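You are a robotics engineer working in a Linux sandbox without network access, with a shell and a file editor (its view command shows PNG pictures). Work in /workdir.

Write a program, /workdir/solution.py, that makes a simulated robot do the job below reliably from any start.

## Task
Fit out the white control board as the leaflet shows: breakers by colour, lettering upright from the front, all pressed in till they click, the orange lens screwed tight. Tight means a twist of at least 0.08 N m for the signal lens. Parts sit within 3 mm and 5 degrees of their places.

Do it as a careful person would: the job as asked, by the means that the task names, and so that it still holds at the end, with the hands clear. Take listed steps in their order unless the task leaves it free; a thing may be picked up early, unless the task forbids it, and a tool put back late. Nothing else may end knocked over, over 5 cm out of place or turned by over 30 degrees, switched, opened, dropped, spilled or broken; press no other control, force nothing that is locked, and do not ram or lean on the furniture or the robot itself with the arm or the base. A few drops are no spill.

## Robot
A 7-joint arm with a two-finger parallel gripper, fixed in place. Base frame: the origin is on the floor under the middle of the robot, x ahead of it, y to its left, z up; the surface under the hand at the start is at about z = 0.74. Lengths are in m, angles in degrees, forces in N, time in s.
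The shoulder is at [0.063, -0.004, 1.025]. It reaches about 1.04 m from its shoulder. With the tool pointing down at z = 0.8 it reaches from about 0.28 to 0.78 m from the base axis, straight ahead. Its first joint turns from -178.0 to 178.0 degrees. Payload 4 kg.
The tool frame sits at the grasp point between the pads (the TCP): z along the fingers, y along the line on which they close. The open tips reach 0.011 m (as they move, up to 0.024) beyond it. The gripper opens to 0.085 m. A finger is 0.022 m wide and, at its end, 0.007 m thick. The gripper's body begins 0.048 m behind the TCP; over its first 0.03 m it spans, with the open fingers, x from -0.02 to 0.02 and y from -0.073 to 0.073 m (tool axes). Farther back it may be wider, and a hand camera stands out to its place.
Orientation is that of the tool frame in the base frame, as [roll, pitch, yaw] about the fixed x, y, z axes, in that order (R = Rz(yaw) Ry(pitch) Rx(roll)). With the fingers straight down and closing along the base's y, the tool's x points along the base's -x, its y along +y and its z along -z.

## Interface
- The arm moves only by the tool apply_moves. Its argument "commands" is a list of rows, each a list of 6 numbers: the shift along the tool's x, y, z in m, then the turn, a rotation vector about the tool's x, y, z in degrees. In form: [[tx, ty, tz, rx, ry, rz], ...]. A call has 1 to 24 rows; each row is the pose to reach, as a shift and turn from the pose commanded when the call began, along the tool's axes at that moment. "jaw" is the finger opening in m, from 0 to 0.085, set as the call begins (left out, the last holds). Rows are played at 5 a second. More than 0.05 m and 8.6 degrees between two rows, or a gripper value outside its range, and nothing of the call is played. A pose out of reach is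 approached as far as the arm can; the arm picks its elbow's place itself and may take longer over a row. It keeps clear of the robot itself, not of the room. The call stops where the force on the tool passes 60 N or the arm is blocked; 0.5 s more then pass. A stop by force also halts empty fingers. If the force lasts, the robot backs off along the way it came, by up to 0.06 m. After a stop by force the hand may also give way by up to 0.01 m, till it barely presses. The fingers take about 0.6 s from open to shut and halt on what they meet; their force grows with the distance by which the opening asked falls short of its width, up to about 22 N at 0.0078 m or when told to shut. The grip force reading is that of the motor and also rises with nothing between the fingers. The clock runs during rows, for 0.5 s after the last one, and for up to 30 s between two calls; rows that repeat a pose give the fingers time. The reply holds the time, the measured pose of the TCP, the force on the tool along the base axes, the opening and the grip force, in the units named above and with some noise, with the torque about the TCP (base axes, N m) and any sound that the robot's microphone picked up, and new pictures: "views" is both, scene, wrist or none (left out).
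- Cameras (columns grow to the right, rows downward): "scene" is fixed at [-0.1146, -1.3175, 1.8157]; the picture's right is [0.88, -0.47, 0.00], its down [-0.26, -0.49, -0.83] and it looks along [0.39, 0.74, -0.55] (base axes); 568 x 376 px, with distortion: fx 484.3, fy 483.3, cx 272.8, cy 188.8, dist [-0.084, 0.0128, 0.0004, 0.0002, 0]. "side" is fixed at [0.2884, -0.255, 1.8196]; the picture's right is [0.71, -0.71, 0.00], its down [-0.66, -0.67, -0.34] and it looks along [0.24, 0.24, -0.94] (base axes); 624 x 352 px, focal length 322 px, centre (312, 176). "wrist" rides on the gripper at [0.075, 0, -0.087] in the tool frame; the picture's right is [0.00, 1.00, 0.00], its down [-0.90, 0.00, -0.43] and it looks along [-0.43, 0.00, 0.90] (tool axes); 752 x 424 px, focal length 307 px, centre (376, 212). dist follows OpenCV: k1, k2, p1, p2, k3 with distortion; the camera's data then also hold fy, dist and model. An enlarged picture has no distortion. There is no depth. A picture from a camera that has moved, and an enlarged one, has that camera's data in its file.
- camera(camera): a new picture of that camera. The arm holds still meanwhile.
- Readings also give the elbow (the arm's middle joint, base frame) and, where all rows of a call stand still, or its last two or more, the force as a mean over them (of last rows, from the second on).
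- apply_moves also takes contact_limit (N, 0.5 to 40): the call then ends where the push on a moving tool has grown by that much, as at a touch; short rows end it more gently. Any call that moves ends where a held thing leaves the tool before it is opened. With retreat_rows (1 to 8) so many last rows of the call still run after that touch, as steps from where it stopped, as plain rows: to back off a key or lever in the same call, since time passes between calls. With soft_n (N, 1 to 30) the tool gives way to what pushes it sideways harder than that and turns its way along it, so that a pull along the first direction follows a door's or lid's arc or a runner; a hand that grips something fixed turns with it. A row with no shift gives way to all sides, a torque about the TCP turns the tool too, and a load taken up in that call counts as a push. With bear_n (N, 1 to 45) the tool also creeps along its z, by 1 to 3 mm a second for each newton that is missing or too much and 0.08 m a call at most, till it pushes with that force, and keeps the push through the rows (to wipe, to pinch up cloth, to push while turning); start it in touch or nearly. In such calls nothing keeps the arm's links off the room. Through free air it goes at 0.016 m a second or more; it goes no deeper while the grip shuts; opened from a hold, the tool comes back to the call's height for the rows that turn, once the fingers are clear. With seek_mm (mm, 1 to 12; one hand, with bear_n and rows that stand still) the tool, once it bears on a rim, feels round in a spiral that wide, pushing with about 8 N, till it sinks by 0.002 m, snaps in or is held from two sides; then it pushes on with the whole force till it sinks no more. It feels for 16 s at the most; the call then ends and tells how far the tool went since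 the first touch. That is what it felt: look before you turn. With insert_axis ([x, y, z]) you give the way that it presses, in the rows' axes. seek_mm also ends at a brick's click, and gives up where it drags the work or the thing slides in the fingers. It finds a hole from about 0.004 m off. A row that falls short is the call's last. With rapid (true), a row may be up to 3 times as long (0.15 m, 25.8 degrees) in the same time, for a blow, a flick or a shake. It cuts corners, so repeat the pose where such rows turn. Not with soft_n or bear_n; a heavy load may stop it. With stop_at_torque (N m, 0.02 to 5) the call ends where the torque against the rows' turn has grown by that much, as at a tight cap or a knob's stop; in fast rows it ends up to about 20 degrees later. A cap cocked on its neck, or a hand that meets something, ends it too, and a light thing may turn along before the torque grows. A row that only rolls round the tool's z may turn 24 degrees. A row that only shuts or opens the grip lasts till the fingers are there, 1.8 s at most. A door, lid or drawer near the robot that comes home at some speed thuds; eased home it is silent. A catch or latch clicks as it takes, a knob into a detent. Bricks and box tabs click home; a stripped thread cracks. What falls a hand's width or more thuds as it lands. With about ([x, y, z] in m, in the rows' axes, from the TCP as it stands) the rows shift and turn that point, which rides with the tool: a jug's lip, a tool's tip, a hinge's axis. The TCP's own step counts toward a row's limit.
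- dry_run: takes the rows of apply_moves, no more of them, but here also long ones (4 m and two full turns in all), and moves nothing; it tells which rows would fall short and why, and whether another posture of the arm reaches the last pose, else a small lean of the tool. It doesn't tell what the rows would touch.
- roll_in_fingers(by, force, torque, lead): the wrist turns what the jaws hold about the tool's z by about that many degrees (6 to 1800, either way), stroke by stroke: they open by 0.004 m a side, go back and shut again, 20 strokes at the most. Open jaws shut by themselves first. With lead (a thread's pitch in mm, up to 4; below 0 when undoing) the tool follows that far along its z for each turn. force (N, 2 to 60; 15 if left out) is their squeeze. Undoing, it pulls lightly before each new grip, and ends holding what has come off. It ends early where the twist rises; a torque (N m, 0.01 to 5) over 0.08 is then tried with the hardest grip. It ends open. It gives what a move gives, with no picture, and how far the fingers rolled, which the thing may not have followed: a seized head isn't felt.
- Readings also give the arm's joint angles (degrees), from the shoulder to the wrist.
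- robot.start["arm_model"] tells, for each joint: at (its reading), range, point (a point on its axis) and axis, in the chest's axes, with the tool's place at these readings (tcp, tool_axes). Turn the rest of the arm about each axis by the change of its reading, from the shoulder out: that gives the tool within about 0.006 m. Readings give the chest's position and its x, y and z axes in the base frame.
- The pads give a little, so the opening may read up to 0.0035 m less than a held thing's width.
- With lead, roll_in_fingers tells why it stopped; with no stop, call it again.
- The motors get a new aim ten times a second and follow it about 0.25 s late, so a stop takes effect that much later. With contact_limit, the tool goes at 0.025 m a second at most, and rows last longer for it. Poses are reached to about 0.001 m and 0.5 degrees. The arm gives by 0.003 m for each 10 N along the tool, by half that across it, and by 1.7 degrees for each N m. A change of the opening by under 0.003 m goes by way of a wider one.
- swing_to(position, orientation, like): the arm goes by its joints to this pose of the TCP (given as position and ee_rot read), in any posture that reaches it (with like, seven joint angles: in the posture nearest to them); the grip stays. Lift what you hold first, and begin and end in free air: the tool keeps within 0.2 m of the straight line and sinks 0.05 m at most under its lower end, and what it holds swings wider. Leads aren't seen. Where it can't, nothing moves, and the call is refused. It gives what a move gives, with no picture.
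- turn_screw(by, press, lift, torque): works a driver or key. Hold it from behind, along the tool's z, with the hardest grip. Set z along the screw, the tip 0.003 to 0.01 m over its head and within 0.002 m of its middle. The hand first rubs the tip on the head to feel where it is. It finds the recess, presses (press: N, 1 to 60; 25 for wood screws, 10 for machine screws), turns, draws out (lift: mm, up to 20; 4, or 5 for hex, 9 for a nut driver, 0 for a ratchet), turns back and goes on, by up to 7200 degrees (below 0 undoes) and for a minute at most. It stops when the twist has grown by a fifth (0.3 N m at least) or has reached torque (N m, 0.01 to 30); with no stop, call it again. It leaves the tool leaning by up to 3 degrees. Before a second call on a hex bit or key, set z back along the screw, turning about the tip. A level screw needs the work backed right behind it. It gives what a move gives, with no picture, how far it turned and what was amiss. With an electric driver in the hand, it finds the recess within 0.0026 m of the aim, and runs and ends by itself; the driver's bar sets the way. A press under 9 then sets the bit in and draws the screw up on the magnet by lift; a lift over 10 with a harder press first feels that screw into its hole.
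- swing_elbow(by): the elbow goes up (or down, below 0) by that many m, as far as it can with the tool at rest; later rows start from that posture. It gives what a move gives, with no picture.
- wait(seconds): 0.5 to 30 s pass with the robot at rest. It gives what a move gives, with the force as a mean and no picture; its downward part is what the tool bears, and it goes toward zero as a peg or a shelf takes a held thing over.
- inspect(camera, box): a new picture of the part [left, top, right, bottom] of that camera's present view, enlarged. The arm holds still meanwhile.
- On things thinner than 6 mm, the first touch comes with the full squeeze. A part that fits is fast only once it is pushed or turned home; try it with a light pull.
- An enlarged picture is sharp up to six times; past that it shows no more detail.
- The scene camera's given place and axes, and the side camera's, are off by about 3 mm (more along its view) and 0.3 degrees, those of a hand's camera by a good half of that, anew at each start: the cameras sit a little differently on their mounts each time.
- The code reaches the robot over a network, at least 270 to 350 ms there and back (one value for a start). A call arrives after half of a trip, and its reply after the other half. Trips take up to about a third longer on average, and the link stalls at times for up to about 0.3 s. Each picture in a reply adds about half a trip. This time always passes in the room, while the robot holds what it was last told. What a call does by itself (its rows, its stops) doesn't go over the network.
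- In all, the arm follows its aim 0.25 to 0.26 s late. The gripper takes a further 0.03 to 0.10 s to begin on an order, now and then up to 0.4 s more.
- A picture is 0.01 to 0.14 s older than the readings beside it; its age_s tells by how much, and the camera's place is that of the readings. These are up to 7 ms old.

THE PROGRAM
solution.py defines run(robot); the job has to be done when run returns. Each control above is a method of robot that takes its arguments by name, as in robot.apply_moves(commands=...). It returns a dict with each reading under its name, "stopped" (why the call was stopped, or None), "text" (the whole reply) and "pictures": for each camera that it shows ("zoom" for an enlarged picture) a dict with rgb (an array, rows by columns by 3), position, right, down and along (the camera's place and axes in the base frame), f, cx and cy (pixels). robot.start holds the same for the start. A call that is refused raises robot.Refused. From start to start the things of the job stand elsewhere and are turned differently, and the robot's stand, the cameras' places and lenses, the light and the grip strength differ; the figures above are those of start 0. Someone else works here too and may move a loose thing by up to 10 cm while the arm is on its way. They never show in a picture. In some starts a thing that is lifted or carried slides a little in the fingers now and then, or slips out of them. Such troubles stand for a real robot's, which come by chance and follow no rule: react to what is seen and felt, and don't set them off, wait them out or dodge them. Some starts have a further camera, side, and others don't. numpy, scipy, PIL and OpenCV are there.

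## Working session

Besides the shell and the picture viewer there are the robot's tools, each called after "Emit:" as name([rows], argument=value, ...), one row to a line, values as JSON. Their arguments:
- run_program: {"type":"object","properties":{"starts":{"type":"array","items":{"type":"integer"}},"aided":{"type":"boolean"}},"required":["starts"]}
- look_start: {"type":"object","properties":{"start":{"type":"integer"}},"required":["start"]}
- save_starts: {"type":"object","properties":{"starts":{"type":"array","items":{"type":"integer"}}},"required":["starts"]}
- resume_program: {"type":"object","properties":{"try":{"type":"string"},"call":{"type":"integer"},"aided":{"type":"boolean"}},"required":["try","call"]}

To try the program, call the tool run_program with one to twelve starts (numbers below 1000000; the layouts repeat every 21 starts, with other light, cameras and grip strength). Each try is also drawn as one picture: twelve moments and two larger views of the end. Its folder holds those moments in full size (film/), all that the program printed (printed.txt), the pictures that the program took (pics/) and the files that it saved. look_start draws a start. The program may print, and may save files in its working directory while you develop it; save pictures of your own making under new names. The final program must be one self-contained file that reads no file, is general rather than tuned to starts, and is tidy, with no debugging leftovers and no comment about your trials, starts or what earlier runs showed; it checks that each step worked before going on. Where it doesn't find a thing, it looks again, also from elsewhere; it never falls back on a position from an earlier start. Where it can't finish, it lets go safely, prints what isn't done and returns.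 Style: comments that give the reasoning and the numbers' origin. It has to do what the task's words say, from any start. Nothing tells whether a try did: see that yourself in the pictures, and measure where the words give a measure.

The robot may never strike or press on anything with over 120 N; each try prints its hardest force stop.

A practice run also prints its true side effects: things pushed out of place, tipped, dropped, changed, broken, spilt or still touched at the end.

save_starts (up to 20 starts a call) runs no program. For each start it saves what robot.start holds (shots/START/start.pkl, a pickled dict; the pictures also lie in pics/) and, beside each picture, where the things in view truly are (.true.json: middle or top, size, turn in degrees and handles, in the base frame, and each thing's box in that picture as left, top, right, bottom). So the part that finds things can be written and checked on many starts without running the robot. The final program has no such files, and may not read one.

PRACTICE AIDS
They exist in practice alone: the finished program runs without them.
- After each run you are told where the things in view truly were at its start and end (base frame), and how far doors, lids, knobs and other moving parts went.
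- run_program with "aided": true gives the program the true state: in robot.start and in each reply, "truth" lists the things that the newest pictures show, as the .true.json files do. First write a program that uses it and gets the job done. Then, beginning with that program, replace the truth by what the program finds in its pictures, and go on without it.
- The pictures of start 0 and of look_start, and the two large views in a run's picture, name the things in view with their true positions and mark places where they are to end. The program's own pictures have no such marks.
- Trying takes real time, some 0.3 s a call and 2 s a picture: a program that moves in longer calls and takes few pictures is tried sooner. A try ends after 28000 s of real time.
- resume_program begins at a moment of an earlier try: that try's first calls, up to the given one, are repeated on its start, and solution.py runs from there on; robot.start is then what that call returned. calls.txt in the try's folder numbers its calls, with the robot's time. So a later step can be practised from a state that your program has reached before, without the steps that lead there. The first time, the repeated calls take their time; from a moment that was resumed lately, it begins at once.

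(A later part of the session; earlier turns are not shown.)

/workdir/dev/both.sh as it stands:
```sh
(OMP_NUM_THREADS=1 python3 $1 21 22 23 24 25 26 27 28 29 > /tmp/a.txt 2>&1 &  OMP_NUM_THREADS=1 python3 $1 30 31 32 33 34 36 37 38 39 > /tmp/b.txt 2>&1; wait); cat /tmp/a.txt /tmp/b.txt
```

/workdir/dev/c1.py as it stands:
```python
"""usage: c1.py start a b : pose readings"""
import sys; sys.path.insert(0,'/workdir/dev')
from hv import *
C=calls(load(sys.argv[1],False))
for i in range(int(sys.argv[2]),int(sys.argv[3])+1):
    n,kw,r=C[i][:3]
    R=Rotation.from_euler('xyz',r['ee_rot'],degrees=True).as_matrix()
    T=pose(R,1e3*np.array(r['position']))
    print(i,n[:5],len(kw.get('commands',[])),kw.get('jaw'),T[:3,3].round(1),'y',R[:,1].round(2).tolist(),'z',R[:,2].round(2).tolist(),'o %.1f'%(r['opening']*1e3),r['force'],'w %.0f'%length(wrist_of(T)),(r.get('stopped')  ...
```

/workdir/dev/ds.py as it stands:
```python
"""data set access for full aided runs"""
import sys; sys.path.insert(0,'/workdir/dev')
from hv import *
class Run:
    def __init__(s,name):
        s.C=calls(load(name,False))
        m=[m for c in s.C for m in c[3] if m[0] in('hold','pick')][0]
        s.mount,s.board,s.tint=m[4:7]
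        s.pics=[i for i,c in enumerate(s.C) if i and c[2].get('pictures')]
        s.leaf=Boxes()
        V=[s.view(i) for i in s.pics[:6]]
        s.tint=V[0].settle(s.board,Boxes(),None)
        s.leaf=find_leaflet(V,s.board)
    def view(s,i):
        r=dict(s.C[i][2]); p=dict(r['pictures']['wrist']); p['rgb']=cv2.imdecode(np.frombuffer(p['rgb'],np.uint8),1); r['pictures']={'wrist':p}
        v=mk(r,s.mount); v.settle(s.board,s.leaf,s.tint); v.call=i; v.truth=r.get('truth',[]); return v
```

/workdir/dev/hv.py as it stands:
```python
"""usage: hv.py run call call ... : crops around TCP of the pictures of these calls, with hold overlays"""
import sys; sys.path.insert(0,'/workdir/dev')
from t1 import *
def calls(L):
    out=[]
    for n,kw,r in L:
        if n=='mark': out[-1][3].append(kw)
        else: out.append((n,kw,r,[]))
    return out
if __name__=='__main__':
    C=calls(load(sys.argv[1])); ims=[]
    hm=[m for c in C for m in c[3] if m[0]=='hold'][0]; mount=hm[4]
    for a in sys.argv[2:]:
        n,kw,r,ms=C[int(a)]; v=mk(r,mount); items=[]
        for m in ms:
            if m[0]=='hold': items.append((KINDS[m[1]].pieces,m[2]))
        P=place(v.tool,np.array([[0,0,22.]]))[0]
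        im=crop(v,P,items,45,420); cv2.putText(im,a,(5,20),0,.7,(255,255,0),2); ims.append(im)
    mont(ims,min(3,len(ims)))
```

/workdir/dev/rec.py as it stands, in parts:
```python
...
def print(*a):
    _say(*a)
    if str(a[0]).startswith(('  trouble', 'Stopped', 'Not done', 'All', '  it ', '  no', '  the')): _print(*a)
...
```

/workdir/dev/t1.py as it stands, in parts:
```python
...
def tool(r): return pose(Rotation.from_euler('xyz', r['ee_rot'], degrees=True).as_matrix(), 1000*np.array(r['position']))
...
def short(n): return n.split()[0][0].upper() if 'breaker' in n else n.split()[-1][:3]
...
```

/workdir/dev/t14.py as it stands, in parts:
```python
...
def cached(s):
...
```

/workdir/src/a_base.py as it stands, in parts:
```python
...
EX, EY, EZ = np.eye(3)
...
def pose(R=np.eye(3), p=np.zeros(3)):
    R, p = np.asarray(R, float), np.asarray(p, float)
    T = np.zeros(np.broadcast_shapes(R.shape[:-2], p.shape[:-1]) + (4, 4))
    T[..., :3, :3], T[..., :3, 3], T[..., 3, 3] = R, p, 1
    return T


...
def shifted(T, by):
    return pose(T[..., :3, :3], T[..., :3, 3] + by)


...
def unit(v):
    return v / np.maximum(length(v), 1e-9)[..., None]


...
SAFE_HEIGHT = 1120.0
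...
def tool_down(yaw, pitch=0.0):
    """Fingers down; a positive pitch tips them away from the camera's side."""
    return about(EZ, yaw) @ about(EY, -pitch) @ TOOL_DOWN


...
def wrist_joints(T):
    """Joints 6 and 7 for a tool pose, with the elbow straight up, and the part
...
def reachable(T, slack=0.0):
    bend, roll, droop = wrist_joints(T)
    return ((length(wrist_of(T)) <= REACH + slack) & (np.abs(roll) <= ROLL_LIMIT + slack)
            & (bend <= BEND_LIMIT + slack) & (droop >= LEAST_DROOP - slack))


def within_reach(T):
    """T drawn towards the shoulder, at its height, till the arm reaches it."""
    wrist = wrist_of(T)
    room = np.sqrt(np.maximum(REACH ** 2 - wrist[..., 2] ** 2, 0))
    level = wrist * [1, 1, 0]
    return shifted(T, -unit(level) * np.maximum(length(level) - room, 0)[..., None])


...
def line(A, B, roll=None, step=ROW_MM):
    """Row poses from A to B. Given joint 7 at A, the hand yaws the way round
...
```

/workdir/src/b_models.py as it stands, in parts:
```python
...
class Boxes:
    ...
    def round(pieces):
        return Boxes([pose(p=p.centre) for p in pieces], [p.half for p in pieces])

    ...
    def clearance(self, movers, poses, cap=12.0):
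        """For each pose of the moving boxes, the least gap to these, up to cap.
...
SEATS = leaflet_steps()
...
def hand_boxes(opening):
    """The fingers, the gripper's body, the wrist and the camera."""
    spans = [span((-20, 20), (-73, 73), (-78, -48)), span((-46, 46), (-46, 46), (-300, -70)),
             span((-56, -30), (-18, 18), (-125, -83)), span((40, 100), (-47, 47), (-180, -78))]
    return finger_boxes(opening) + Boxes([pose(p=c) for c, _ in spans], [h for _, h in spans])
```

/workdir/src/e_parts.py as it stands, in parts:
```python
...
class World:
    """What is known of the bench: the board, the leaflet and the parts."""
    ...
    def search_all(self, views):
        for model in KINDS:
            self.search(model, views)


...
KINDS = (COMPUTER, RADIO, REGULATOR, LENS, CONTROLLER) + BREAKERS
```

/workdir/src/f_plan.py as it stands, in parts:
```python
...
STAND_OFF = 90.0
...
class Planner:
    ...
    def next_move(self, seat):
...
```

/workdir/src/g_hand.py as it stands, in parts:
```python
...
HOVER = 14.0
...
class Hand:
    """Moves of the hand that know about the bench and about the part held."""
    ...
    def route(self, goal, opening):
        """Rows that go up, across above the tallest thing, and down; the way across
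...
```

Emit:
run_program(starts=[57,58,59,60,61,62,76,75], aided=true)

```text
start 57: the program ran to its end; ended at 627 s after 285 calls; force stops 0; side effects: none; picture: runs/016_start57/film.png
truly, at the start (base frame, m): orange breaker middle [0.512, 0.145, 0.77], turned -90.0 degrees; green breaker middle [0.512, -0.368, 0.771], turned -90.0 degrees; yellow breaker middle [0.512, 0.265, 0.77], turned -90.0 degrees; orange breaker middle [0.512, -0.405, 0.77], turned -90.0 degrees; orange breaker middle [0.512, 0.225, 0.77], turned -90.0 degrees; yellow breaker middle [0.512, -0.445, 0.77], turned -90.0 degrees; green breaker middle [0.512, 0.185, 0.77], turned -90.0 degrees; orange breaker middle [0.517, -0.346, 0.763], turned -90.0 degrees; speed controller middle [0.619, 0.147, 0.763], turned 84.0 degrees; speed controller middle [0.521, 0.324, 0.758], turned -180.0 degrees; speed controller middle [0.445, -0.511, 0.752], turned -4.0 degrees; speed controller middle [0.692, -0.486, 0.763], turned 81.0 degrees; robot computer middle [0.744, 0.258, 0.763], turned -141.0 degrees; voltage regulator middle [0.812, -0.458, 0.75], turned 106.0 degrees; robot radio middle [0.773, -0.357, 0.761], turned -53.0 degrees; signal lens middle [0.623, -0.43, 0.77], turned 68.0 degrees
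truly, at the end (base frame, m): orange breaker middle [0.61, -0.051, 0.791], turned -90.0 degrees; green breaker middle [0.55, -0.103, 0.791], turned -90.0 degrees; yellow breaker middle [0.55, -0.077, 0.791], turned -89.0 degrees; orange breaker middle [0.61, -0.129, 0.791], turned -90.0 degrees; orange breaker middle [0.55, -0.051, 0.791], turned -90.0 degrees; yellow breaker middle [0.61, -0.103, 0.791], turned -90.0 degrees; green breaker middle [0.61, -0.077, 0.791], turned -90.0 degrees; orange breaker middle [0.55, -0.129, 0.791], turned -90.0 degrees; speed controller middle [0.612, 0.032, 0.772], turned 90.0 degrees; speed controller middle [0.546, 0.032, 0.772], turned -90.0 degrees; speed controller middle [0.546, -0.212, 0.772], turned -90.0 degrees; speed controller middle [0.612, -0.212, 0.772], turned 90.0 degrees; robot computer middle [0.706, 0.032, 0.772], turned -90.0 degrees; voltage regulator middle [0.706, -0.058, 0.77], turned -90.0 degrees; robot radio middle [0.706, -0.142, 0.77], turned -90.0 degrees; signal lens middle [0.706, -0.233, 0.79], turned 175.0 degrees
  the lens: wound 750 h 1.1 twist 0.29 True []
  trouble: it is held so that the hand would be in the way
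All 16 parts are in.
calls 286 sim 626 real 877 cpu 34

start 58: the program ran to its end; ended at 624 s after 280 calls; force stops 0; side effects: none; picture: runs/016_start58/film.png
truly, at the start (base frame, m): orange breaker middle [0.512, 0.345, 0.77], turned -90.0 degrees; green breaker middle [0.512, -0.165, 0.77], turned -90.0 degrees; yellow breaker middle [0.549, 0.457, 0.756], turned 176.0 degrees; orange breaker middle [0.512, -0.205, 0.77], turned -90.0 degrees; orange breaker middle [0.512, 0.425, 0.77], turned -90.0 degrees; yellow breaker middle [0.512, -0.245, 0.77], turned -90.0 degrees; green breaker middle [0.512, 0.385, 0.77], turned -90.0 degrees; orange breaker middle [0.512, -0.125, 0.77], turned -90.0 degrees; speed controller middle [0.643, 0.499, 0.763], turned -140.0 degrees; speed controller middle [0.596, 0.366, 0.763], turned -68.0 degrees; speed controller middle [0.428, 0.015, 0.752], turned -44.0 degrees; speed controller middle [0.524, -0.326, 0.758], turned -105.0 degrees; robot computer middle [0.748, 0.394, 0.763], turned -45.0 degrees; voltage regulator middle [0.424, -0.128, 0.75], turned 87.0 degrees; robot radio middle [0.607, -0.333, 0.75], turned 148.0 degrees; signal lens middle [0.716, -0.25, 0.77], turned 92.0 degrees
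truly, at the end (base frame, m): orange breaker middle [0.61, 0.149, 0.791], turned -90.0 degrees; green breaker middle [0.55, 0.097, 0.791], turned -90.0 degrees; yellow breaker middle [0.55, 0.123, 0.791], turned -90.0 degrees; orange breaker middle [0.55, 0.071, 0.791], turned -90.0 degrees; orange breaker middle [0.55, 0.149, 0.791], turned -90.0 degrees; yellow breaker middle [0.61, 0.097, 0.791], turned -90.0 degrees; green breaker middle [0.61, 0.123, 0.791], turned -90.0 degrees; orange breaker middle [0.61, 0.071, 0.791], turned -90.0 degrees; speed controller middle [0.546, 0.232, 0.772], turned -90.0 degrees; speed controller middle [0.612, 0.232, 0.772], turned -90.0 degrees; speed controller middle [0.612, -0.012, 0.772], turned -90.0 degrees; speed controller middle [0.546, -0.012, 0.772], turned -90.0 degrees; robot computer middle [0.706, 0.232, 0.772], turned -90.0 degrees; voltage regulator middle [0.706, 0.142, 0.77], turned -90.0 degrees; robot radio middle [0.706, 0.058, 0.77], turned -90.0 degrees; signal lens middle [0.706, -0.033, 0.79], turned -99.0 degrees
  the lens: wound 715 h -0.6 twist 0.17 True []
  it was felt in speed controller ['snap']
All 16 parts are in.
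calls 281 sim 624 real 824 cpu 37

start 59: the program ran to its end; ended at 579 s after 269 calls; force stops 0; side effects: none; picture: runs/016_start59/film.png
truly, at the start (base frame, m): orange breaker middle [0.512, 0.245, 0.77], turned -90.0 degrees; green breaker middle [0.512, -0.265, 0.77], turned -90.0 degrees; yellow breaker middle [0.512, 0.365, 0.77], turned -90.0 degrees; orange breaker middle [0.512, -0.305, 0.77], turned -90.0 degrees; orange breaker middle [0.512, 0.325, 0.77], turned -90.0 degrees; yellow breaker middle [0.512, -0.345, 0.77], turned -90.0 degrees; green breaker middle [0.512, 0.285, 0.77], turned -90.0 degrees; orange breaker middle [0.512, -0.225, 0.77], turned -90.0 degrees; speed controller middle [0.663, 0.326, 0.763], turned -174.0 degrees; speed controller middle [0.413, 0.247, 0.752], turned -92.0 degrees; speed controller middle [0.465, -0.408, 0.759], turned 115.0 degrees; speed controller middle [0.713, -0.267, 0.763], turned -174.0 degrees; robot computer middle [0.759, 0.291, 0.763], turned 10.0 degrees; voltage regulator middle [0.555, -0.431, 0.75], turned 66.0 degrees; robot radio middle [0.811, -0.294, 0.75], turned -22.0 degrees; signal lens middle [0.693, -0.336, 0.77], turned -66.0 degrees
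truly, at the end (base frame, m): orange breaker middle [0.61, 0.049, 0.791], turned -90.0 degrees; green breaker middle [0.55, -0.003, 0.791], turned -90.0 degrees; yellow breaker middle [0.55, 0.023, 0.791], turned -90.0 degrees; orange breaker middle [0.55, -0.029, 0.791], turned -90.0 degrees; orange breaker middle [0.55, 0.049, 0.791], turned -90.0 degrees; yellow breaker middle [0.61, -0.003, 0.791], turned -90.0 degrees; green breaker middle [0.61, 0.023, 0.791], turned -90.0 degrees; orange breaker middle [0.61, -0.029, 0.791], turned -90.0 degrees; speed controller middle [0.612, 0.132, 0.772], turned -90.0 degrees; speed controller middle [0.546, 0.132, 0.772], turned -90.0 degrees; speed controller middle [0.546, -0.112, 0.772], turned 90.0 degrees; speed controller middle [0.612, -0.112, 0.772], turned 90.0 degrees; robot computer middle [0.706, 0.132, 0.772], turned -90.0 degrees; voltage regulator middle [0.706, 0.042, 0.77], turned -90.0 degrees; robot radio middle [0.706, -0.042, 0.77], turned -90.0 degrees; signal lens middle [0.706, -0.133, 0.79], turned 126.0 degrees
  the lens: wound 720 h -0.8 twist 0.20 True []
  trouble: stopped in row 8: the held thing left the tool; the commanded pose is now the measured one
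  trouble: the fingers met something 16 mm short of the grip
All 16 parts are in.
calls 270 sim 579 real 767 cpu 34

start 60: the program ran to its end; ended at 572 s after 257 calls; force stops 0; side effects: none; picture: runs/016_start60/film.png
truly, at the start (base frame, m): orange breaker middle [0.415, 0.168, 0.745], turned -175.0 degrees; green breaker middle [0.512, -0.365, 0.77], turned -90.0 degrees; yellow breaker middle [0.512, 0.265, 0.77], turned -90.0 degrees; orange breaker middle [0.512, -0.405, 0.77], turned -90.0 degrees; orange breaker middle [0.512, 0.225, 0.77], turned -90.0 degrees; yellow breaker middle [0.512, -0.445, 0.77], turned -90.0 degrees; green breaker middle [0.512, 0.185, 0.77], turned -90.0 degrees; orange breaker middle [0.512, -0.325, 0.77], turned -90.0 degrees; speed controller middle [0.58, 0.17, 0.763], turned -86.0 degrees; speed controller middle [0.612, 0.289, 0.763], turned -12.0 degrees; speed controller middle [0.42, -0.379, 0.752], turned 91.0 degrees; speed controller middle [0.569, -0.349, 0.763], turned 65.0 degrees; robot computer middle [0.718, 0.213, 0.763], turned 5.0 degrees; voltage regulator middle [0.751, -0.417, 0.761], turned 45.0 degrees; robot radio middle [0.529, -0.53, 0.756], turned -127.0 degrees; signal lens middle [0.64, -0.445, 0.77], turned -90.0 degrees
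truly, at the end (base frame, m): orange breaker middle [0.55, -0.129, 0.791], turned 90.0 degrees; green breaker middle [0.55, -0.103, 0.791], turned -90.0 degrees; yellow breaker middle [0.55, -0.077, 0.791], turned -90.0 degrees; orange breaker middle [0.61, -0.129, 0.791], turned -90.0 degrees; orange breaker middle [0.55, -0.051, 0.791], turned -90.0 degrees; yellow breaker middle [0.61, -0.103, 0.791], turned -90.0 degrees; green breaker middle [0.61, -0.077, 0.791], turned -90.0 degrees; orange breaker middle [0.61, -0.051, 0.791], turned -90.0 degrees; speed controller middle [0.612, 0.032, 0.772], turned -90.0 degrees; speed controller middle [0.546, 0.032, 0.772], turned -90.0 degrees; speed controller middle [0.546, -0.212, 0.772], turned 90.0 degrees; speed controller middle [0.612, -0.212, 0.772], turned 90.0 degrees; robot computer middle [0.706, 0.032, 0.772], turned -90.0 degrees; voltage regulator middle [0.706, -0.058, 0.77], turned -90.0 degrees; robot radio middle [0.706, -0.142, 0.77], turned -90.0 degrees; signal lens middle [0.706, -0.233, 0.79], turned 45.0 degrees
  it was felt in computer ['snap']
  the lens: wound 721 h 1.3 twist 0.20 True []
  it was felt in speed controller ['snap']
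All 16 parts are in.
calls 258 sim 572 real 762 cpu 35

start 61: the program ran to its end; ended at 616 s after 283 calls; force stops 0; side effects: none; picture: runs/016_start61/film.png
truly, at the start (base frame, m): orange breaker middle [0.512, 0.145, 0.77], turned -90.0 degrees; green breaker middle [0.512, -0.365, 0.77], turned -90.0 degrees; yellow breaker middle [0.512, 0.265, 0.77], turned -90.0 degrees; orange breaker middle [0.512, -0.405, 0.77], turned -90.0 degrees; orange breaker middle [0.512, 0.225, 0.77], turned -90.0 degrees; yellow breaker middle [0.512, -0.445, 0.77], turned -90.0 degrees; green breaker middle [0.512, 0.185, 0.77], turned -90.0 degrees; orange breaker middle [0.512, -0.325, 0.77], turned -90.0 degrees; speed controller middle [0.702, 0.287, 0.763], turned -144.0 degrees; speed controller middle [0.436, 0.185, 0.752], turned -59.0 degrees; speed controller middle [0.711, -0.519, 0.758], turned 35.0 degrees; speed controller middle [0.534, -0.544, 0.752], turned -49.0 degrees; robot computer middle [0.591, 0.297, 0.763], turned 32.0 degrees; voltage regulator middle [0.789, -0.372, 0.75], turned 88.0 degrees; robot radio middle [0.638, -0.325, 0.761], turned 91.0 degrees; signal lens middle [0.64, -0.445, 0.77], turned -90.0 degrees
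truly, at the end (base frame, m): orange breaker middle [0.61, -0.051, 0.791], turned -90.0 degrees; green breaker middle [0.55, -0.103, 0.791], turned -90.0 degrees; yellow breaker middle [0.55, -0.077, 0.791], turned -90.0 degrees; orange breaker middle [0.55, -0.129, 0.791], turned -90.0 degrees; orange breaker middle [0.55, -0.051, 0.791], turned -90.0 degrees; yellow breaker middle [0.61, -0.103, 0.791], turned -90.0 degrees; green breaker middle [0.61, -0.077, 0.791], turned -90.0 degrees; orange breaker middle [0.61, -0.129, 0.791], turned -90.0 degrees; speed controller middle [0.546, 0.032, 0.772], turned -90.0 degrees; speed controller middle [0.612, 0.032, 0.772], turned -90.0 degrees; speed controller middle [0.546, -0.212, 0.772], turned -90.0 degrees; speed controller middle [0.612, -0.212, 0.772], turned -90.0 degrees; robot computer middle [0.706, 0.032, 0.772], turned -90.0 degrees; voltage regulator middle [0.706, -0.058, 0.77], turned -90.0 degrees; robot radio middle [0.706, -0.142, 0.77], turned -90.0 degrees; signal lens middle [0.706, -0.233, 0.79], turned 23.0 degrees
  it was felt in radio ['snap']
  the lens: wound 745 h 0.7 twist 0.26 True []
  trouble: stopped in row 8: the held thing left the tool; the commanded pose is now the measured one
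  it was felt in speed controller ['snap']
All 16 parts are in.
calls 284 sim 616 real 804 cpu 31

start 62: the program ran to its end; ended at 669 s after 303 calls; force stops 0; side effects: none; picture: runs/016_start62/film.png
truly, at the start (base frame, m): orange breaker middle [0.519, 0.165, 0.756], turned 126.0 degrees; green breaker middle [0.512, -0.315, 0.77], turned -90.0 degrees; yellow breaker middle [0.512, 0.315, 0.77], turned -90.0 degrees; orange breaker middle [0.512, -0.355, 0.77], turned -90.0 degrees; orange breaker middle [0.512, 0.275, 0.77], turned -90.0 degrees; yellow breaker middle [0.512, -0.395, 0.77], turned -90.0 degrees; green breaker middle [0.512, 0.235, 0.77], turned -90.0 degrees; orange breaker middle [0.512, -0.275, 0.77], turned -90.0 degrees; speed controller middle [0.581, 0.353, 0.763], turned 22.0 degrees; speed controller middle [0.7, 0.193, 0.763], turned -69.0 degrees; speed controller middle [0.431, -0.246, 0.752], turned -47.0 degrees; speed controller middle [0.801, -0.356, 0.752], turned -100.0 degrees; robot computer middle [0.422, 0.179, 0.758], turned -42.0 degrees; voltage regulator middle [0.601, -0.465, 0.756], turned 40.0 degrees; robot radio middle [0.792, -0.457, 0.757], turned -75.0 degrees; signal lens middle [0.64, -0.395, 0.77], turned -90.0 degrees
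truly, at the end (base frame, m): orange breaker middle [0.55, -0.079, 0.791], turned -90.0 degrees; green breaker middle [0.55, -0.053, 0.791], turned -90.0 degrees; yellow breaker middle [0.55, -0.027, 0.791], turned -90.0 degrees; orange breaker middle [0.61, -0.079, 0.791], turned -90.0 degrees; orange breaker middle [0.55, -0.001, 0.791], turned -90.0 degrees; yellow breaker middle [0.61, -0.053, 0.791], turned -90.0 degrees; green breaker middle [0.61, -0.027, 0.791], turned -90.0 degrees; orange breaker middle [0.61, -0.001, 0.791], turned -90.0 degrees; speed controller middle [0.546, 0.082, 0.772], turned 90.0 degrees; speed controller middle [0.612, 0.082, 0.772], turned -90.0 degrees; speed controller middle [0.612, -0.162, 0.772], turned -90.0 degrees; speed controller middle [0.546, -0.162, 0.772], turned 90.0 degrees; robot computer middle [0.706, 0.082, 0.772], turned -90.0 degrees; voltage regulator middle [0.706, -0.008, 0.77], turned -89.0 degrees; robot radio middle [0.706, -0.092, 0.77], turned -90.0 degrees; signal lens middle [0.706, -0.183, 0.79], turned 75.0 degrees
  trouble: the fingers shut to 44 mm, not 56
  the arm unwound [-3. 15. -2. 76.  0. 90. -0.]
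  trouble: no way within reach
  the lens: wound 716 h 0.3 twist 0.31 True []
  it was felt in speed controller ['snap']
All 16 parts are in.
calls 304 sim 668 real 868 cpu 40

start 76: the program ran to its end; ended at 624 s after 276 calls; force stops 0; side effects: none; picture: runs/016_start76/film.png
truly, at the start (base frame, m): orange breaker middle [0.512, 0.245, 0.77], turned -90.0 degrees; green breaker middle [0.512, -0.265, 0.77], turned -90.0 degrees; yellow breaker middle [0.512, 0.365, 0.77], turned -90.0 degrees; orange breaker middle [0.512, -0.305, 0.77], turned -90.0 degrees; orange breaker middle [0.512, 0.325, 0.77], turned -90.0 degrees; yellow breaker middle [0.531, -0.413, 0.745], turned -141.0 degrees; green breaker middle [0.512, 0.285, 0.77], turned -90.0 degrees; orange breaker middle [0.512, -0.225, 0.77], turned -90.0 degrees; speed controller middle [0.447, 0.375, 0.759], turned 55.0 degrees; speed controller middle [0.62, 0.372, 0.763], turned 10.0 degrees; speed controller middle [0.416, -0.136, 0.752], turned 143.0 degrees; speed controller middle [0.587, -0.435, 0.752], turned 106.0 degrees; robot computer middle [0.768, 0.307, 0.763], turned 105.0 degrees; voltage regulator middle [0.682, -0.218, 0.761], turned 133.0 degrees; robot radio middle [0.485, -0.433, 0.75], turned 127.0 degrees; signal lens middle [0.64, -0.345, 0.77], turned -90.0 degrees
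truly, at the end (base frame, m): orange breaker middle [0.61, 0.049, 0.791], turned -90.0 degrees; green breaker middle [0.55, -0.003, 0.791], turned -90.0 degrees; yellow breaker middle [0.61, -0.003, 0.791], turned -90.0 degrees; orange breaker middle [0.55, -0.029, 0.791], turned -90.0 degrees; orange breaker middle [0.55, 0.049, 0.791], turned -90.0 degrees; yellow breaker middle [0.55, 0.023, 0.791], turned -90.0 degrees; green breaker middle [0.61, 0.023, 0.791], turned -90.0 degrees; orange breaker middle [0.61, -0.029, 0.791], turned -90.0 degrees; speed controller middle [0.546, 0.132, 0.772], turned 90.0 degrees; speed controller middle [0.612, 0.132, 0.772], turned 90.0 degrees; speed controller middle [0.612, -0.112, 0.772], turned 90.0 degrees; speed controller middle [0.546, -0.112, 0.772], turned 90.0 degrees; robot computer middle [0.706, 0.132, 0.772], turned -90.0 degrees; voltage regulator middle [0.706, 0.042, 0.77], turned -90.0 degrees; robot radio middle [0.706, -0.042, 0.77], turned -90.0 degrees; signal lens middle [0.706, -0.133, 0.79], turned 94.0 degrees
  it was felt in computer ['snap']
  it was felt in regulator ['snap']
  the lens: wound 720 h -0.0 twist 0.24 True []
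  it was felt in speed controller ['snap']
All 16 parts are in.
calls 277 sim 624 real 857 cpu 36

start 75: the program ran to its end; ended at 579 s after 270 calls; force stops 0; side effects: none; picture: runs/016_start75/film.png
truly, at the start (base frame, m): orange breaker middle [0.512, 0.095, 0.77], turned -90.0 degrees; green breaker middle [0.512, -0.415, 0.77], turned -90.0 degrees; yellow breaker middle [0.512, 0.215, 0.77], turned -90.0 degrees; orange breaker middle [0.512, -0.455, 0.77], turned -90.0 degrees; orange breaker middle [0.457, 0.198, 0.75], turned 177.0 degrees; yellow breaker middle [0.512, -0.495, 0.77], turned -90.0 degrees; green breaker middle [0.512, 0.135, 0.77], turned -90.0 degrees; orange breaker middle [0.512, -0.375, 0.77], turned -90.0 degrees; speed controller middle [0.505, 0.299, 0.752], turned 47.0 degrees; speed controller middle [0.59, 0.296, 0.758], turned 71.0 degrees; speed controller middle [0.417, -0.258, 0.752], turned -58.0 degrees; speed controller middle [0.766, -0.416, 0.763], turned 120.0 degrees; robot computer middle [0.763, 0.178, 0.763], turned 35.0 degrees; voltage regulator middle [0.597, -0.405, 0.761], turned -150.0 degrees; robot radio middle [0.434, -0.343, 0.756], turned -13.0 degrees; signal lens middle [0.63, -0.499, 0.77], turned 152.0 degrees
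truly, at the end (base frame, m): orange breaker middle [0.61, -0.101, 0.791], turned -90.0 degrees; green breaker middle [0.55, -0.153, 0.791], turned -90.0 degrees; yellow breaker middle [0.55, -0.127, 0.791], turned -90.0 degrees; orange breaker middle [0.55, -0.101, 0.791], turned -90.0 degrees; orange breaker middle [0.55, -0.179, 0.791], turned -89.0 degrees; yellow breaker middle [0.61, -0.153, 0.791], turned -90.0 degrees; green breaker middle [0.61, -0.127, 0.791], turned -91.0 degrees; orange breaker middle [0.61, -0.179, 0.791], turned -90.0 degrees; speed controller middle [0.546, -0.018, 0.772], turned 90.0 degrees; speed controller middle [0.546, -0.262, 0.772], turned 90.0 degrees; speed controller middle [0.612, -0.018, 0.772], turned -90.0 degrees; speed controller middle [0.612, -0.262, 0.772], turned 90.0 degrees; robot computer middle [0.706, -0.018, 0.772], turned -90.0 degrees; voltage regulator middle [0.706, -0.108, 0.77], turned -90.0 degrees; robot radio middle [0.706, -0.192, 0.77], turned -90.0 degrees; signal lens middle [0.706, -0.283, 0.79], turned -116.0 degrees
  it was felt in computer ['snap']
  trouble: the fingers shut to 32 mm, not 44
  the lens: wound 720 h -0.6 twist 0.48 True []
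All 16 parts are in.
calls 271 sim 579 real 778 cpu 31
```

```bash
cd /workdir/dev; cat > tb.sh <<'E'
#!/bin/bash
# tb.sh start [before] [after] [pattern]: log lines round troubles
d=$(ls -d /workdir/runs/*_start$1 | tail -1)
grep -v "agree" $d/dev.txt | grep -B${2:-3} -A${3:-3} "${4:-trouble}" | sed 's/stopped in row/row/; s/the force on the tool/F/; s/  */ /g; s/\[ /[/g; s/ \]/]/g' | cut -c1-${W:-165}
E
for s in 57 59 61; do echo == $s; bash tb.sh $s 4 6; done
```

```text
== 57
[195 443] refit orange breaker True [0.1 0.1 0.1 0.4 -148. 101.9] 3 [2.55, 0.96, 1.0, 0.0] at [-63. -259.2 5.5] tilt 54
[195 443] orange breaker for the slot at (-30, -39)
[199 451] picked cost 6.6 w 30/44 lean 24 open 30.0 miss [-1.7 -0.3 -0.9 -0.1 0.3 0.] F [-0.2 -0. 0.1] j [-42. 64. 12. 52. -26. 84. -35.]
[200 455] hold doubt 0.0 [1.5 0. -1.9 0. 0.5 -0.] open 30.0 TRUE [-0.4 -0.2 -0.] tilt 1/0
[200 455] trouble: it is held so that the hand would be in the way
[204 464] at [-0.9 -0.4 1.7] tilt 0.2 F [0.3 -0.1 -0.1] M [0.0, 0.02, 0.0] [] row 4: F lean 30
[208 474] refit green breaker True [0.5 -3.2 2.1 -9.6 3.3 1.3] 2 [3.41, 1.0, 0.89, 0.0] at [-67.4 -279.3 14.9] tilt 13
[208 474] refit orange breaker True [0.3 0.5 -1.7 -0.2 -0.1 0.5] 1 [2.92, 0.79, 0.93, 0.25] at [-170.5 -100.1 2.] tilt 0
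[209 479] refit orange breaker True [0.1 0.1 -0.2 0.1 0.2 179.7] 2 [3.02, 0.89, 1.0, 0.25] at [-170.4 -100. 1.8] tilt 0
[210 482] refit orange breaker True [0. -0.2 0.1 0. -0. -0.4] 3 [3.04, 0.95, 0.98, 0.25] at [-170.4 -100.2 1.9] tilt 0
[210 482] orange breaker for the slot at (-30, -39)
== 59
[111 270] at [-0.5 -0. 0.2] tilt 0.2 F [-0.3 -0.8 -0.7] M [-0.08, 0.09, 0.02] ['snap'] row 7: F lean 0
[115 280] refit speed controller True [0.3 -0.3 0.4 0. 0.1 179.7] 3 [2.57, 0.92, 0.86, 0.25] at [-167.4 236.9 -8.7] tilt 0
[115 280] speed controller for the frame at (-34, 122)
[119 287] picked cost 1.9 w 34/48 lean 0 open 33.9 miss [-0.2 0.6 -1.3 -0.3 -0.1 0.2] F [-0. -0.1 0.2] j [18. 42. -25. 108. 30. 36. 26.]
[120 290] trouble: row 8: the held thing left the tool; the commanded pose is now the measured one
[125 300] found speed controller [-182.4 233.1 -9.2] tilt 0 2
[126 305] refit speed controller True [-0.2 0. -0.1 0.1 -0.2 -180.] 3 [2.57, 0.95, 0.87, 0.25] at [-182.6 233.2 -9.3] tilt 0
[126 305] speed controller for the frame at (-34, 122)
[130 312] picked cost 2.5 w 34/48 lean 0 open 34.2 miss [1. -0. -0.5 -0.1 0.4 -0.2] F [0.1 -0.2 0.1] j [44. 38. 12. 113. -16. 30. 50.]
[131 315] hold doubt 0.0 [-0. 0.1 -0.8 -0. -0.7 -0.1] open 34.2 TRUE [-0.2 0.3 -0.2] tilt 0/0
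[135 321] at [-0.2 0.2 0.4] tilt 0.3 F [-1.1 0.4 0.6] M [-0.09, -0.31, 0.02] ['snap'] row 7: F lean 0
[138 329] refit speed controller True [-0.4 0.2 -0.1 -0.6 0.1 0.5] 3 [1.91, 0.72, 0.84, 0.0] at [-114.1 -417.7 -2.3] tilt 28
[138 329] speed controller for the frame at (-34, -122)
[143 337] trouble: the fingers met something 16 mm short of the grip
[145 341] refit speed controller False [0. 0. 0. 0. 0. 0.] 3 [-0.26, 0.13, 0.49, 0.25] at [-114.1 -417.7 -2.3] tilt 28
[145 341] refit green breaker False [0. 0. 0. 0. 0. 0.] 2 [1.93, 0.34, 0.72, 0.45] at [-67.4 -275.3 15.2] tilt 0
[146 346] refit green breaker False [0. 0. 0. 0. 0. 0.] 2 [1.18, 0.32, 0.5, 0.45] at [-67.4 -275.3 15.2] tilt 0
[146 346] found speed controller [-169.8 -402.4 -8.8] tilt 0 2
[147 349] refit green breaker True [-0.6 0.7 0.4 -1.5 -2.9 -6.5] 1 [1.75, 0.5, 0.75, 0.0] at [-68. -274.5 15.6] tilt 3
[147 349] refit speed controller True [0.1 0.1 0.1 -0.1 0. -0.] 3 [2.38, 0.9, 0.81, 0.25] at [-169.7 -402.3 -8.8] tilt 0
== 61
[123 304] at [0.2 0.2 0.1] tilt 0.3 F [-2.4 2.2 -2.] M [0.05, -0.15, 0.01] ['snap'] row 7: F lean 8
[126 310] refit speed controller True [-0.4 -0. 0.2 -0.1 -0.1 -179.9] 3 [4.63, 0.94, 0.88, 0.25] at [121.5 377.3 2.3] tilt 0
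[126 310] speed controller for the frame at (-34, 122)
[130 318] picked cost 2.0 w 34/48 lean 0 open 33.9 miss [-0.1 1.3 -0.1 -0.3 0.2 -0.] F [-0.2 -0. 0.1] j [18. 72. -26. 32. 26. 78. 4.]
[131 320] trouble: row 8: the held thing left the tool; the commanded pose is now the measured one
[136 330] found speed controller [121.9 377.1 2.1] tilt 0 1
[137 334] refit speed controller True [-0.3 -0.2 0.4 -0.2 -0. -179.9] 2 [4.22, 0.92, 0.82, 0.25] at [121.6 376.8 2.4] tilt 0
[137 334] speed controller for the frame at (-34, 122)
[141 341] picked cost 2.6 w 34/48 lean 0 open 33.8 miss [-2.5 1.6 0.6 -0. -0. -0.5] F [0.1 -0. 0.1] j [24. 70. -1. 33. 1. 76. 13.]
[142 345] hold doubt 0.0 [-0.1 -0.2 0. -0.1 -0.1 -0.1] open 33.8 TRUE [-0.1 -0.1 -0.1] tilt 0/0
[148 353] at [0.2 1. 5.5] tilt 0.4 F [-0.1 -0.4 -0.3] M [0.03, -0.05, -0.03] [] row 5: F lean 0
```

```bash
cd /workdir/dev; for s in 62 75; do echo == $s; bash tb.sh $s 2 7; done; python3 c1.py 62 8 14 | cut -c1-130
```

```text
== 62
[9 49] refit computer True [1. -0.5 1. -0.2 -0.8 0.2] 3 [2.38, 0.62, 0.96, 0.0] at [-157.9 219.3 -1.1] tilt 7
[9 49] computer for the frame at (126, 122)
[15 59] trouble: the fingers shut to 44 mm, not 56
[17 64] refit computer False [0. 0. 0. 0. 0. 0.] 3 [-0.17, 0.2, 1.0, 0.25] at [-157.9 219.3 -1.1] tilt 7
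[18 69] found computer [-223.7 172.3 -7.7] tilt 0 2
[19 72] refit computer True [0. 0. 0. -0.1 0. -0.1] 3 [2.37, 0.51, 0.97, 0.25] at [-223.6 172.3 -7.6] tilt 0
[19 72] computer for the frame at (126, 122)
[23 79] picked cost 2.0 w 56/70 lean 0 open 56.2 miss [-0.6 1.4 -1.1 0. -0.2 0.] F [0.4 0.2 0.6] j [25. 32. 1. 130. -3. 18. -68.]
[24 83] hold doubt 0.0 [0.1 -0. -0.3 -0.1 0.3 -0.1] open 56.2 TRUE [1. -0.5 -0.5] tilt 0/0
[30 92] at [0.6 0.6 -0.1] tilt 0.2 F [0.7 1. -0.6] M [0.02, -0.04, 0.08] ['snap'] row 7: F lean 0
--
[55 143] at [0.6 0.7 -0.] tilt 0.2 F [-0.8 -0.7 -0.1] M [0.0, -0.09, 0.0] ['snap'] row 7: F lean 0
[59 156] the arm unwound [-3. 15. -2. 76. 0. 90. -0.]
[59 156] trouble: no way within reach
[61 160] refit radio True [-0.1 -0.2 -0.2 -0.4 0.6 -0.2] 3 [4.76, 0.87, 0.99, 0.0] at [212.5 -417.1 -3.2] tilt 13
[62 164] refit radio True [-0.3 0. 0.5 -0.1 0.2 0.1] 3 [4.76, 0.79, 0.95, 0.0] at [212.3 -417.1 -2.7] tilt 13
[63 169] refit radio True [0. -0.2 -0.1 -0.2 0. 0.1] 3 [4.55, 0.78, 0.97, 0.0] at [212.3 -417.3 -2.8] tilt 13
[63 169] radio for the bench at (90, -240), on the way
[67 176] picked cost 14.7 w 44/58 lean 49 open 45.0 miss [0.1 -1.2 0.1 0.4 -0. 0.1] F [-0.1 0.3 0.] j [-8. 84. 43. 29. 5. 51. -67.]
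[71 184] at [1.2 -0.6 4.4] tilt 0.4 F [-0.8 0.3 -0.2] M [-0.05, -0.02, 0.0] [] row 3: F lean 53
[75 192] refit radio True [0.9 -0.6 0.3 0. 0. -0.9] 1 [4.95, 0.74, 0.97, 0.25] at [91. -240.6 2.3] tilt 0
== 75
[36 102] refit radio True [-0.1 -0.1 -0.2 -0.2 0.2 -0.2] 3 [4.38, 0.65, 0.98, 0.0] at [-145.6 -202.6 -3.6] tilt 9
[36 102] radio for the frame at (126, -52)
[42 111] trouble: the fingers shut to 32 mm, not 44
[44 114] refit radio False [0. 0. 0. 0. 0. 0.] 3 [-1.46, 0.0, 0.0, 0.25] at [-145.6 -202.6 -3.6] tilt 9
[45 118] found radio [-171.3 -299.6 -9.1] tilt 0 1
[46 122] refit radio True [0.2 0.2 0. -0. -0. -0.1] 2 [4.75, 0.61, 0.99, 0.25] at [-171.1 -299.4 -9.] tilt 0
[46 122] radio for the frame at (126, -52)
[50 129] picked cost 2.4 w 44/58 lean 0 open 44.1 miss [0.2 -0. -0.6 0.2 -0.1 0.] F [-0.3 -0.5 1.1] j [-47. 51. 9. 81. -9. 49. 40.]
[51 133] hold doubt 0.0 [0. -0.1 0.2 -0.3 0.1 0.1] open 44.1 TRUE [0.2 0.1 0.8] tilt 0/0
[57 141] at [-0.2 -0.1 -0.1] tilt 0.0 F [0.7 -0.2 -1.9] M [-0.02, -0.03, 0.02] ['snap'] row 7: F lean 0
8 apply 8 None [ 612.3 -320.  1013.1] y [-1.0, 0.0, -0.0] z [0.0, -0.34, -0.94] o 85.3 [-0.1, 0.9, -0.6] w 655 
9 apply 14 0.085 [410.3 182.4 861.1] y [-0.66, -0.75, -0.05] z [0.1, -0.02, -1.0] o 85.3 [0.2, 0.5, -0.5] w 398 
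10 apply 2 0.07 [414.7 180.7 826.9] y [-0.65, -0.76, -0.05] z [0.11, -0.02, -0.99] o 70.0 [-0.2, -0.5, 0.5] w 388 
11 apply 6 None [414.8 180.8 806.4] y [-0.65, -0.76, -0.06] z [0.12, -0.03, -0.99] o 70.0 [0.2, -0.9, 1.1] w 381 
12 apply 7 None [419.4 179.8 776. ] y [-0.65, -0.76, -0.06] z [0.11, -0.02, -0.99] o 70.0 [0.3, -0.2, 0.3] w 380 
13 apply 1 0.044 [419.3 179.7 776. ] y [-0.65, -0.76, -0.06] z [0.11, -0.02, -0.99] o 43.9 [0.0, 0.6, 0.2] w 380 
14 apply 1 0.07 [419.3 179.7 776. ] y [-0.65, -0.76, -0.06] z [0.11, -0.02, -0.99] o 69.8 [-0.2, 0.5, 0.0] w 380 
```

```bash
cd /workdir/dev; cat > r1.py <<'E'
"""offline: do routes exist for all planned moves (parts jittered)?"""
from t14 import *
class FA: pass
def why(h,goal):
    path=within_reach(line(h.arm.aim,goal,wrist_joints(h.arm.aim)[1])); b,r,d=wrist_joints(path)
    return 'bend %.0f roll %.0f droop %.0f'%(b.max(),np.abs(r).max(),d.min())
bad=tot=0
for s in map(int,sys.argv[1:]):
  for caution in (1,1.8):
    W=cached(s); a=FA(); a.opening=85; a.aim=pose(tool_down(-180),(480,0,1120)); h=Hand(a,W,None,None); P=h.planner; P.caution=caution
    def go(goal,jaw,tag):
        global bad,tot
        goal=within_reach(goal); tot+=1
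        if not reachable(goal,8): print(s,tag,'goal unreachable',np.round(wrist_joints(goal))); bad+=1
        elif not h.route(goal,jaw):
            w=why(h,goal); ahead=unit(a.aim[:3,3]*[1,1,0]); a.aim=pose(tool_down(np.degrees(np.arctan2(ahead[1],ahead[0]))-180),480*ahead+SAFE_HEIGHT*EZ)
            ok=bool(h.route(goal,jaw)); print(s,caution,tag,w,'goal',np.round(wrist_joints(goal)),'unwound',ok,why(h,goal)); bad+=1
        a.aim=goal
    for seat in SEATS:
        for k in range(4):
            m=P.next_move(seat); go(m.tool@pose(p=-STAND_OFF*EZ),85,'to '+short(m.part.model.name))
            a.aim=m.tool; a.opening=m.width; h.part,h.grip,h.width,h.skew=m.part,m.grip,m.width,m.skew; W.parts.remove(m.part)
            home=h.home(m.seat); go(shifted(home,(25 if m.seat.kind=='bench' else m.seat.rim-m.seat.foot+HOVER)*EZ),0,'with '+short(m.part.model.name))
            h.part=None; W.parts.append(m.part); a.aim=within_reach(shifted(home,45*EZ))
            m.part.pose=W.board@m.seat.pose; m.part.stops+=1
            if m.seat is seat: m.part.seat=seat; break
print(bad,'of',tot)
E
time bash both.sh r1.py | cut -c1-200; ls /tmp/w*.pkl | tr '\n' ' '
```

```text
0 of 632
0 of 616
/tmp/w21.pkl /tmp/w22.pkl /tmp/w23.pkl /tmp/w24.pkl /tmp/w25.pkl /tmp/w26.pkl /tmp/w27.pkl /tmp/w28.pkl /tmp/w29.pkl /tmp/w30.pkl /tmp/w31.pkl /tmp/w32.pkl /tmp/w33.pkl /tmp/w34.pkl /tmp/w36.pkl /tmp/w37.pkl /tmp/w38.pkl /tmp/w39.pkl 
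real	2m15.563s
user	4m3.938s
sys	0m1.196s
```

```bash
cd /workdir/dev; cat > r2.py <<'E'
from ds import *
class FA: pass
R=Run('62'); W=World(R.board,R.leaf); V=[R.view(i) for i in R.pics[:6]]; W.search_all(V)
pickle.dump((W.board,W.leaflet.poses,W.leaflet.halves,[(KINDS.index(p.model),p.pose) for p in W.parts]),open('/tmp/w41.pkl','wb'))
for seat in SEATS[:2]:
    p=next(p for p in W.parts if p.model is seat.model); p.pose=W.board@seat.pose; p.seat=seat
a=FA(); a.opening=85; a.aim=tool(R.C[59][2]); h=Hand(a,W,None,None); m=h.planner.next_move(SEATS[2])
goal=within_reach(m.tool@pose(p=-STAND_OFF*EZ)); print(goal,np.round(wrist_joints(goal)),len(h.route(goal,85)))
for up in (0,20,40,80,160): print(up,np.round(wrist_joints(within_reach(shifted(goal,up*EZ)))),end=' ')
path=within_reach(line(a.aim,goal,wrist_joints(a.aim)[1])); print(np.round(wrist_joints(path)))
print(W.leaflet.clearance(hand_boxes(85),path,30))
E
python3 r2.py
```

```text
[[   0.32   -0.94    0.11  777.36]
 [  -0.49   -0.27   -0.83 -349.19]
 [   0.81    0.21   -0.54  825.92]
 [   0.      0.      0.      1.  ]] [ 64. -91.  27.] 0
0 [ 64. -91.  27.] 20 [ 64. -90.  28.] 40 [ 65. -88.  29.] 80 [ 67. -85.  32.] 160 [ 72. -76.  37.] [[ 86.  82.  78.  74.  70.  67.  65.  63.  62.  61.  61.  62.  64.]
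 [ -5. -11. -17. -24. -31. -39. -47. -56. -64. -72. -80. -86. -91.]
 [ 85.  81.  76.  70.  65.  60.  54.  49.  44.  39.  35.  31.  27.]]
[30 30 30 30 30 30 30 30 30 30 30 29 -3]
```

```bash
cd /workdir/dev; for s in 75 62 58 57; do echo == $s; bash tb.sh $s 3 0 "the lens:"; done; grep -h "the lens:" ../runs/01[3-6]*/printed.txt | awk '{printf "%s/%s ", $4,$8}'; grep -l crack ../runs/*/dev.txt
```

```text
== 75
[70 173] wound 168 h 2.3 twist -0.01 [-2. 0.8 3.9] False []
[78 198] wound 496 h 0.6 twist 0.02 [0. 0.4 3.9] False []
[84 224] wound 720 h -0.6 twist -0.07 [1.1 -1.1 0.9] True []
[87 229] the lens: wound 720 h -0.6 twist 0.48 True []
== 62
[103 249] wound 328 h 1.5 twist 0.02 [1.2 -1.3 4.3] False []
[109 272] wound 656 h -0.4 twist 0.05 [-1.3 -2.6 2.9] False []
[114 294] wound 716 h 0.3 twist 0.01 [0.2 -0.4 1.5] True []
[116 298] the lens: wound 716 h 0.3 twist 0.31 True []
== 58
[76 190] wound 320 h 2.1 twist -0.00 [-2. -0.5 4.6] False []
[82 212] wound 640 h -0.4 twist 0.05 [-2.3 0.1 4.4] False []
[87 234] wound 715 h -0.6 twist -0.03 [0.5 0.2 0.4] True []
[90 239] the lens: wound 715 h -0.6 twist 0.17 True []
== 57
[77 191] wound 240 h 2.5 twist 0.05 [-2.7 -1.6 -1.9] False []
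[85 218] wound 560 h 1.5 twist 0.00 [-0.3 -1.5 3.4] False []
[92 246] wound 750 h 1.1 twist -0.09 [0.9 -1. 0.8] True []
[95 251] the lens: wound 750 h 1.1 twist 0.29 True []
716/0.25 738/0.32 721/0.22 714/0.18 720/0.35 816/0.20 744/0.17 718/0.16 750/0.29 715/0.17 720/0.20 721/0.20 745/0.26 716/0.31 720/0.48 720/0.24 
```

View /workdir/runs/016_start76/film.png

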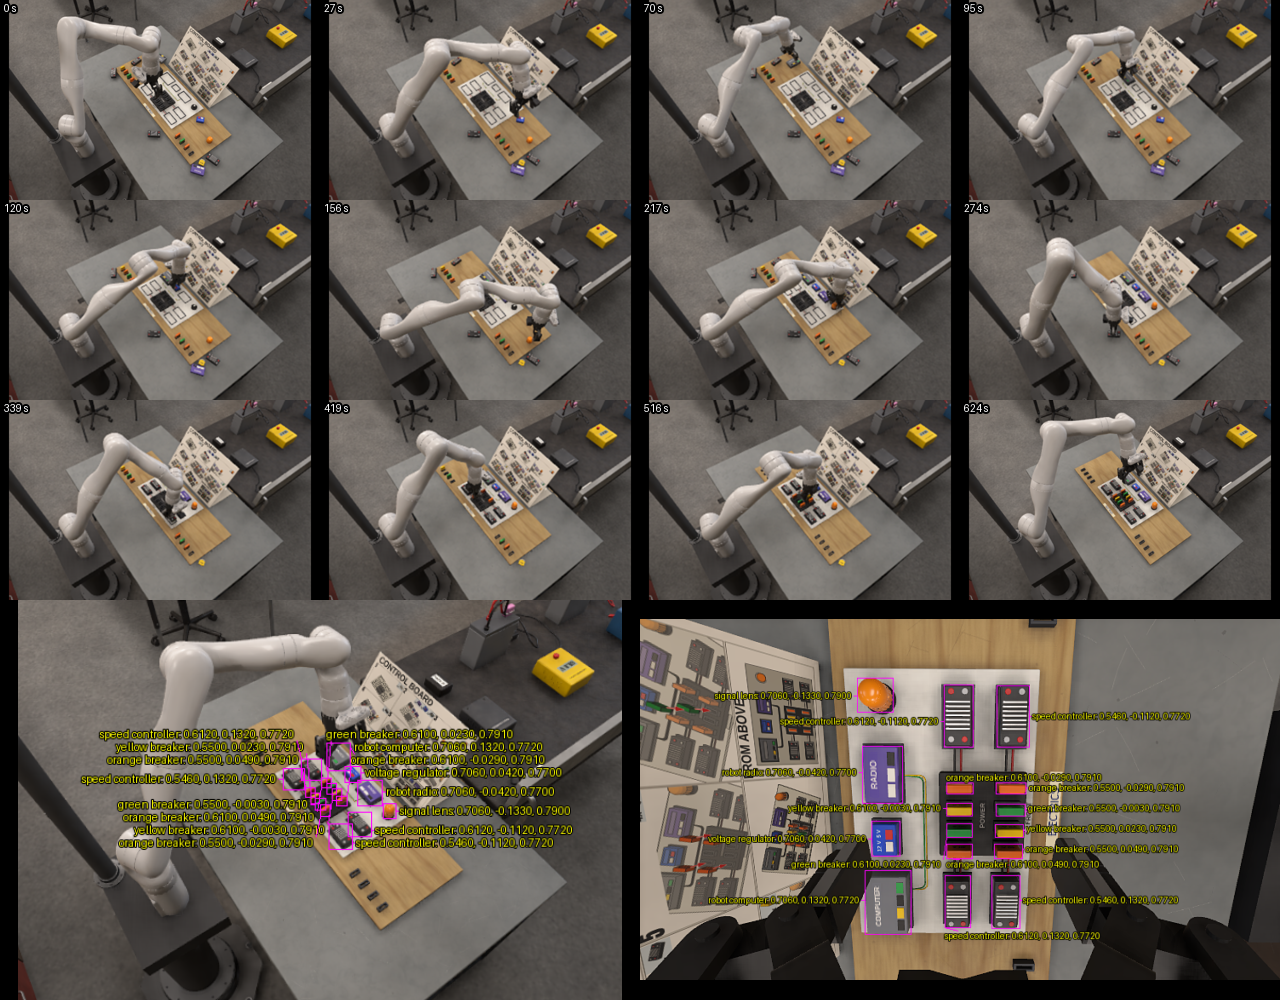

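```bash
cd /workdir/runs; for d in 01[3-6]*; do awk -v d=${d#*start} '{n=substr($1,2)+0} n>10 && /refit.*False/ {match($0,/at \[.*/); last[$4 $5]=substr($0,RSTART+3)} n>12 && /found/ {k=$4 $5; if(!(k in last)){for(j in last) if(index(j,$4)==1) k=j}; $1="";$2="";$3=""; print d, n, $0, "<-", last[k]}' $d/dev.txt; done | sed 's/  */ /g; s/\[ /[/g' | cut -c1-130; grep -h "trouble" 01[3-6]*/printed.txt | sed 's/[0-9][0-9.]*/N/g' | cut -c1-70 | sort | uniq -c
```

```text
42 23 green breaker [-76.5 -272.2 9.4] tilt 78 1 <- [-68. -275.1 15.1] tilt 0
43 129 speed controller [-198.1 -154.8 -8.9] tilt 0 2 <- 
44 43 regulator [100. -171.7 9.9] tilt 0 2 <- 
45 39 regulator [7.6 -95.1 15.2] tilt 13 2 <- 
45 103 radio [154.2 -189.9 7.3] tilt 16 1 <- 
48 205 orange breaker [6.1 240.9 -3. ] tilt 90 2 <- 
48 246 green breaker [-35.8 297.9 -3. ] tilt 90 2 <- 
48 255 green breaker [19.4 246.6 -3. ] tilt 90 2 <- 
49 24 signal lens [59.6 -355.4 10.6] tilt 0 1 <- 
49 42 signal lens [65. -353. 11.4] tilt 68 1 <- [59.6 -355.4 10.6] tilt 0
49 50 radio [217. -297.9 -2.6] tilt 10 2 <- 
49 80 signal lens [57.5 -342.6 16.1] tilt 35 1 <- [59.6 -355.2 10.8] tilt 0
49 89 signal lens [58.3 -351.5 16.9] tilt 34 1 <- [57.5 -342.6 16.1] tilt 35
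49 98 signal lens [58.3 -352.5 14.9] tilt 30 1 <- [58.3 -351.5 16.9] tilt 34
49 107 signal lens [58. -352.8 15.1] tilt 31 1 <- [58.3 -352.5 14.9] tilt 30
49 116 signal lens [58.1 -352.5 14.7] tilt 32 1 <- [58. -352.8 15.1] tilt 31
49 125 signal lens [57.6 -352.6 16.3] tilt 30 1 <- [58.1 -352.5 14.7] tilt 32
49 247 orange breaker [-54.5 -290.6 2.3] tilt 67 3 <- [-54.9 -291.3 7.3] tilt 51
50 55 signal lens [103.7 -285.1 10.6] tilt 0 2 <- 
53 17 computer [92.3 302.1 4. ] tilt 0 1 <- [21.4 269.9 4. ] tilt 0
56 49 yellow breaker [-103.3 -41.9 10.8] tilt 110 1 <- [-95.2 -37.5 7. ] tilt 90
56 160 yellow breaker [-89.7 -53.3 11. ] tilt 119 1 <- [-105.1 -17.7 7. ] tilt 90
56 268 yellow breaker [-105.7 -4.7 9. ] tilt 82 2 <- [-89.7 -53.3 11. ] tilt 119
56 273 yellow breaker [-61.7 379.4 -3. ] tilt 90 1 <- [-105.1 -3.7 10.9] tilt 111
66 116 speed controller [-147.3 -100.2 -8.8] tilt 0 2 <- [-162.9 -149.9 -9. ] tilt 0
59 125 speed controller [-182.4 233.1 -9.2] tilt 0 2 <- 
59 146 speed controller [-169.8 -402.4 -8.8] tilt 0 2 <- [-114.1 -417.7 -2.3] tilt 28
61 136 speed controller [121.9 377.1 2.1] tilt 0 1 <- 
62 18 computer [-223.7 172.3 -7.7] tilt 0 2 <- [-157.9 219.3 -1.1] tilt 7
75 45 radio [-171.3 -299.6 -9.1] tilt 0 1 <- [-145.6 -202.6 -3.6] tilt 9
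      9   trouble: it did not click
      1   trouble: it is held so that the hand would be in the way
     36   trouble: no grip reaches it
      1   trouble: no way within reach
    114   trouble: out of reach, approached as far as the arm can
      4   trouble: stopped in row N: the held thing left the tool; the command
      6   trouble: the fingers are N mm apart, not N
     10   trouble: the fingers met something N mm short of the grip
      5   trouble: the fingers shut to N mm, not N
      1   trouble: the orange breaker is not where it was
      4   trouble: the picture does not show it in the fingers
      5   trouble: the signal lens is not where it was
      2   trouble: the yellow breaker is not where it was
```

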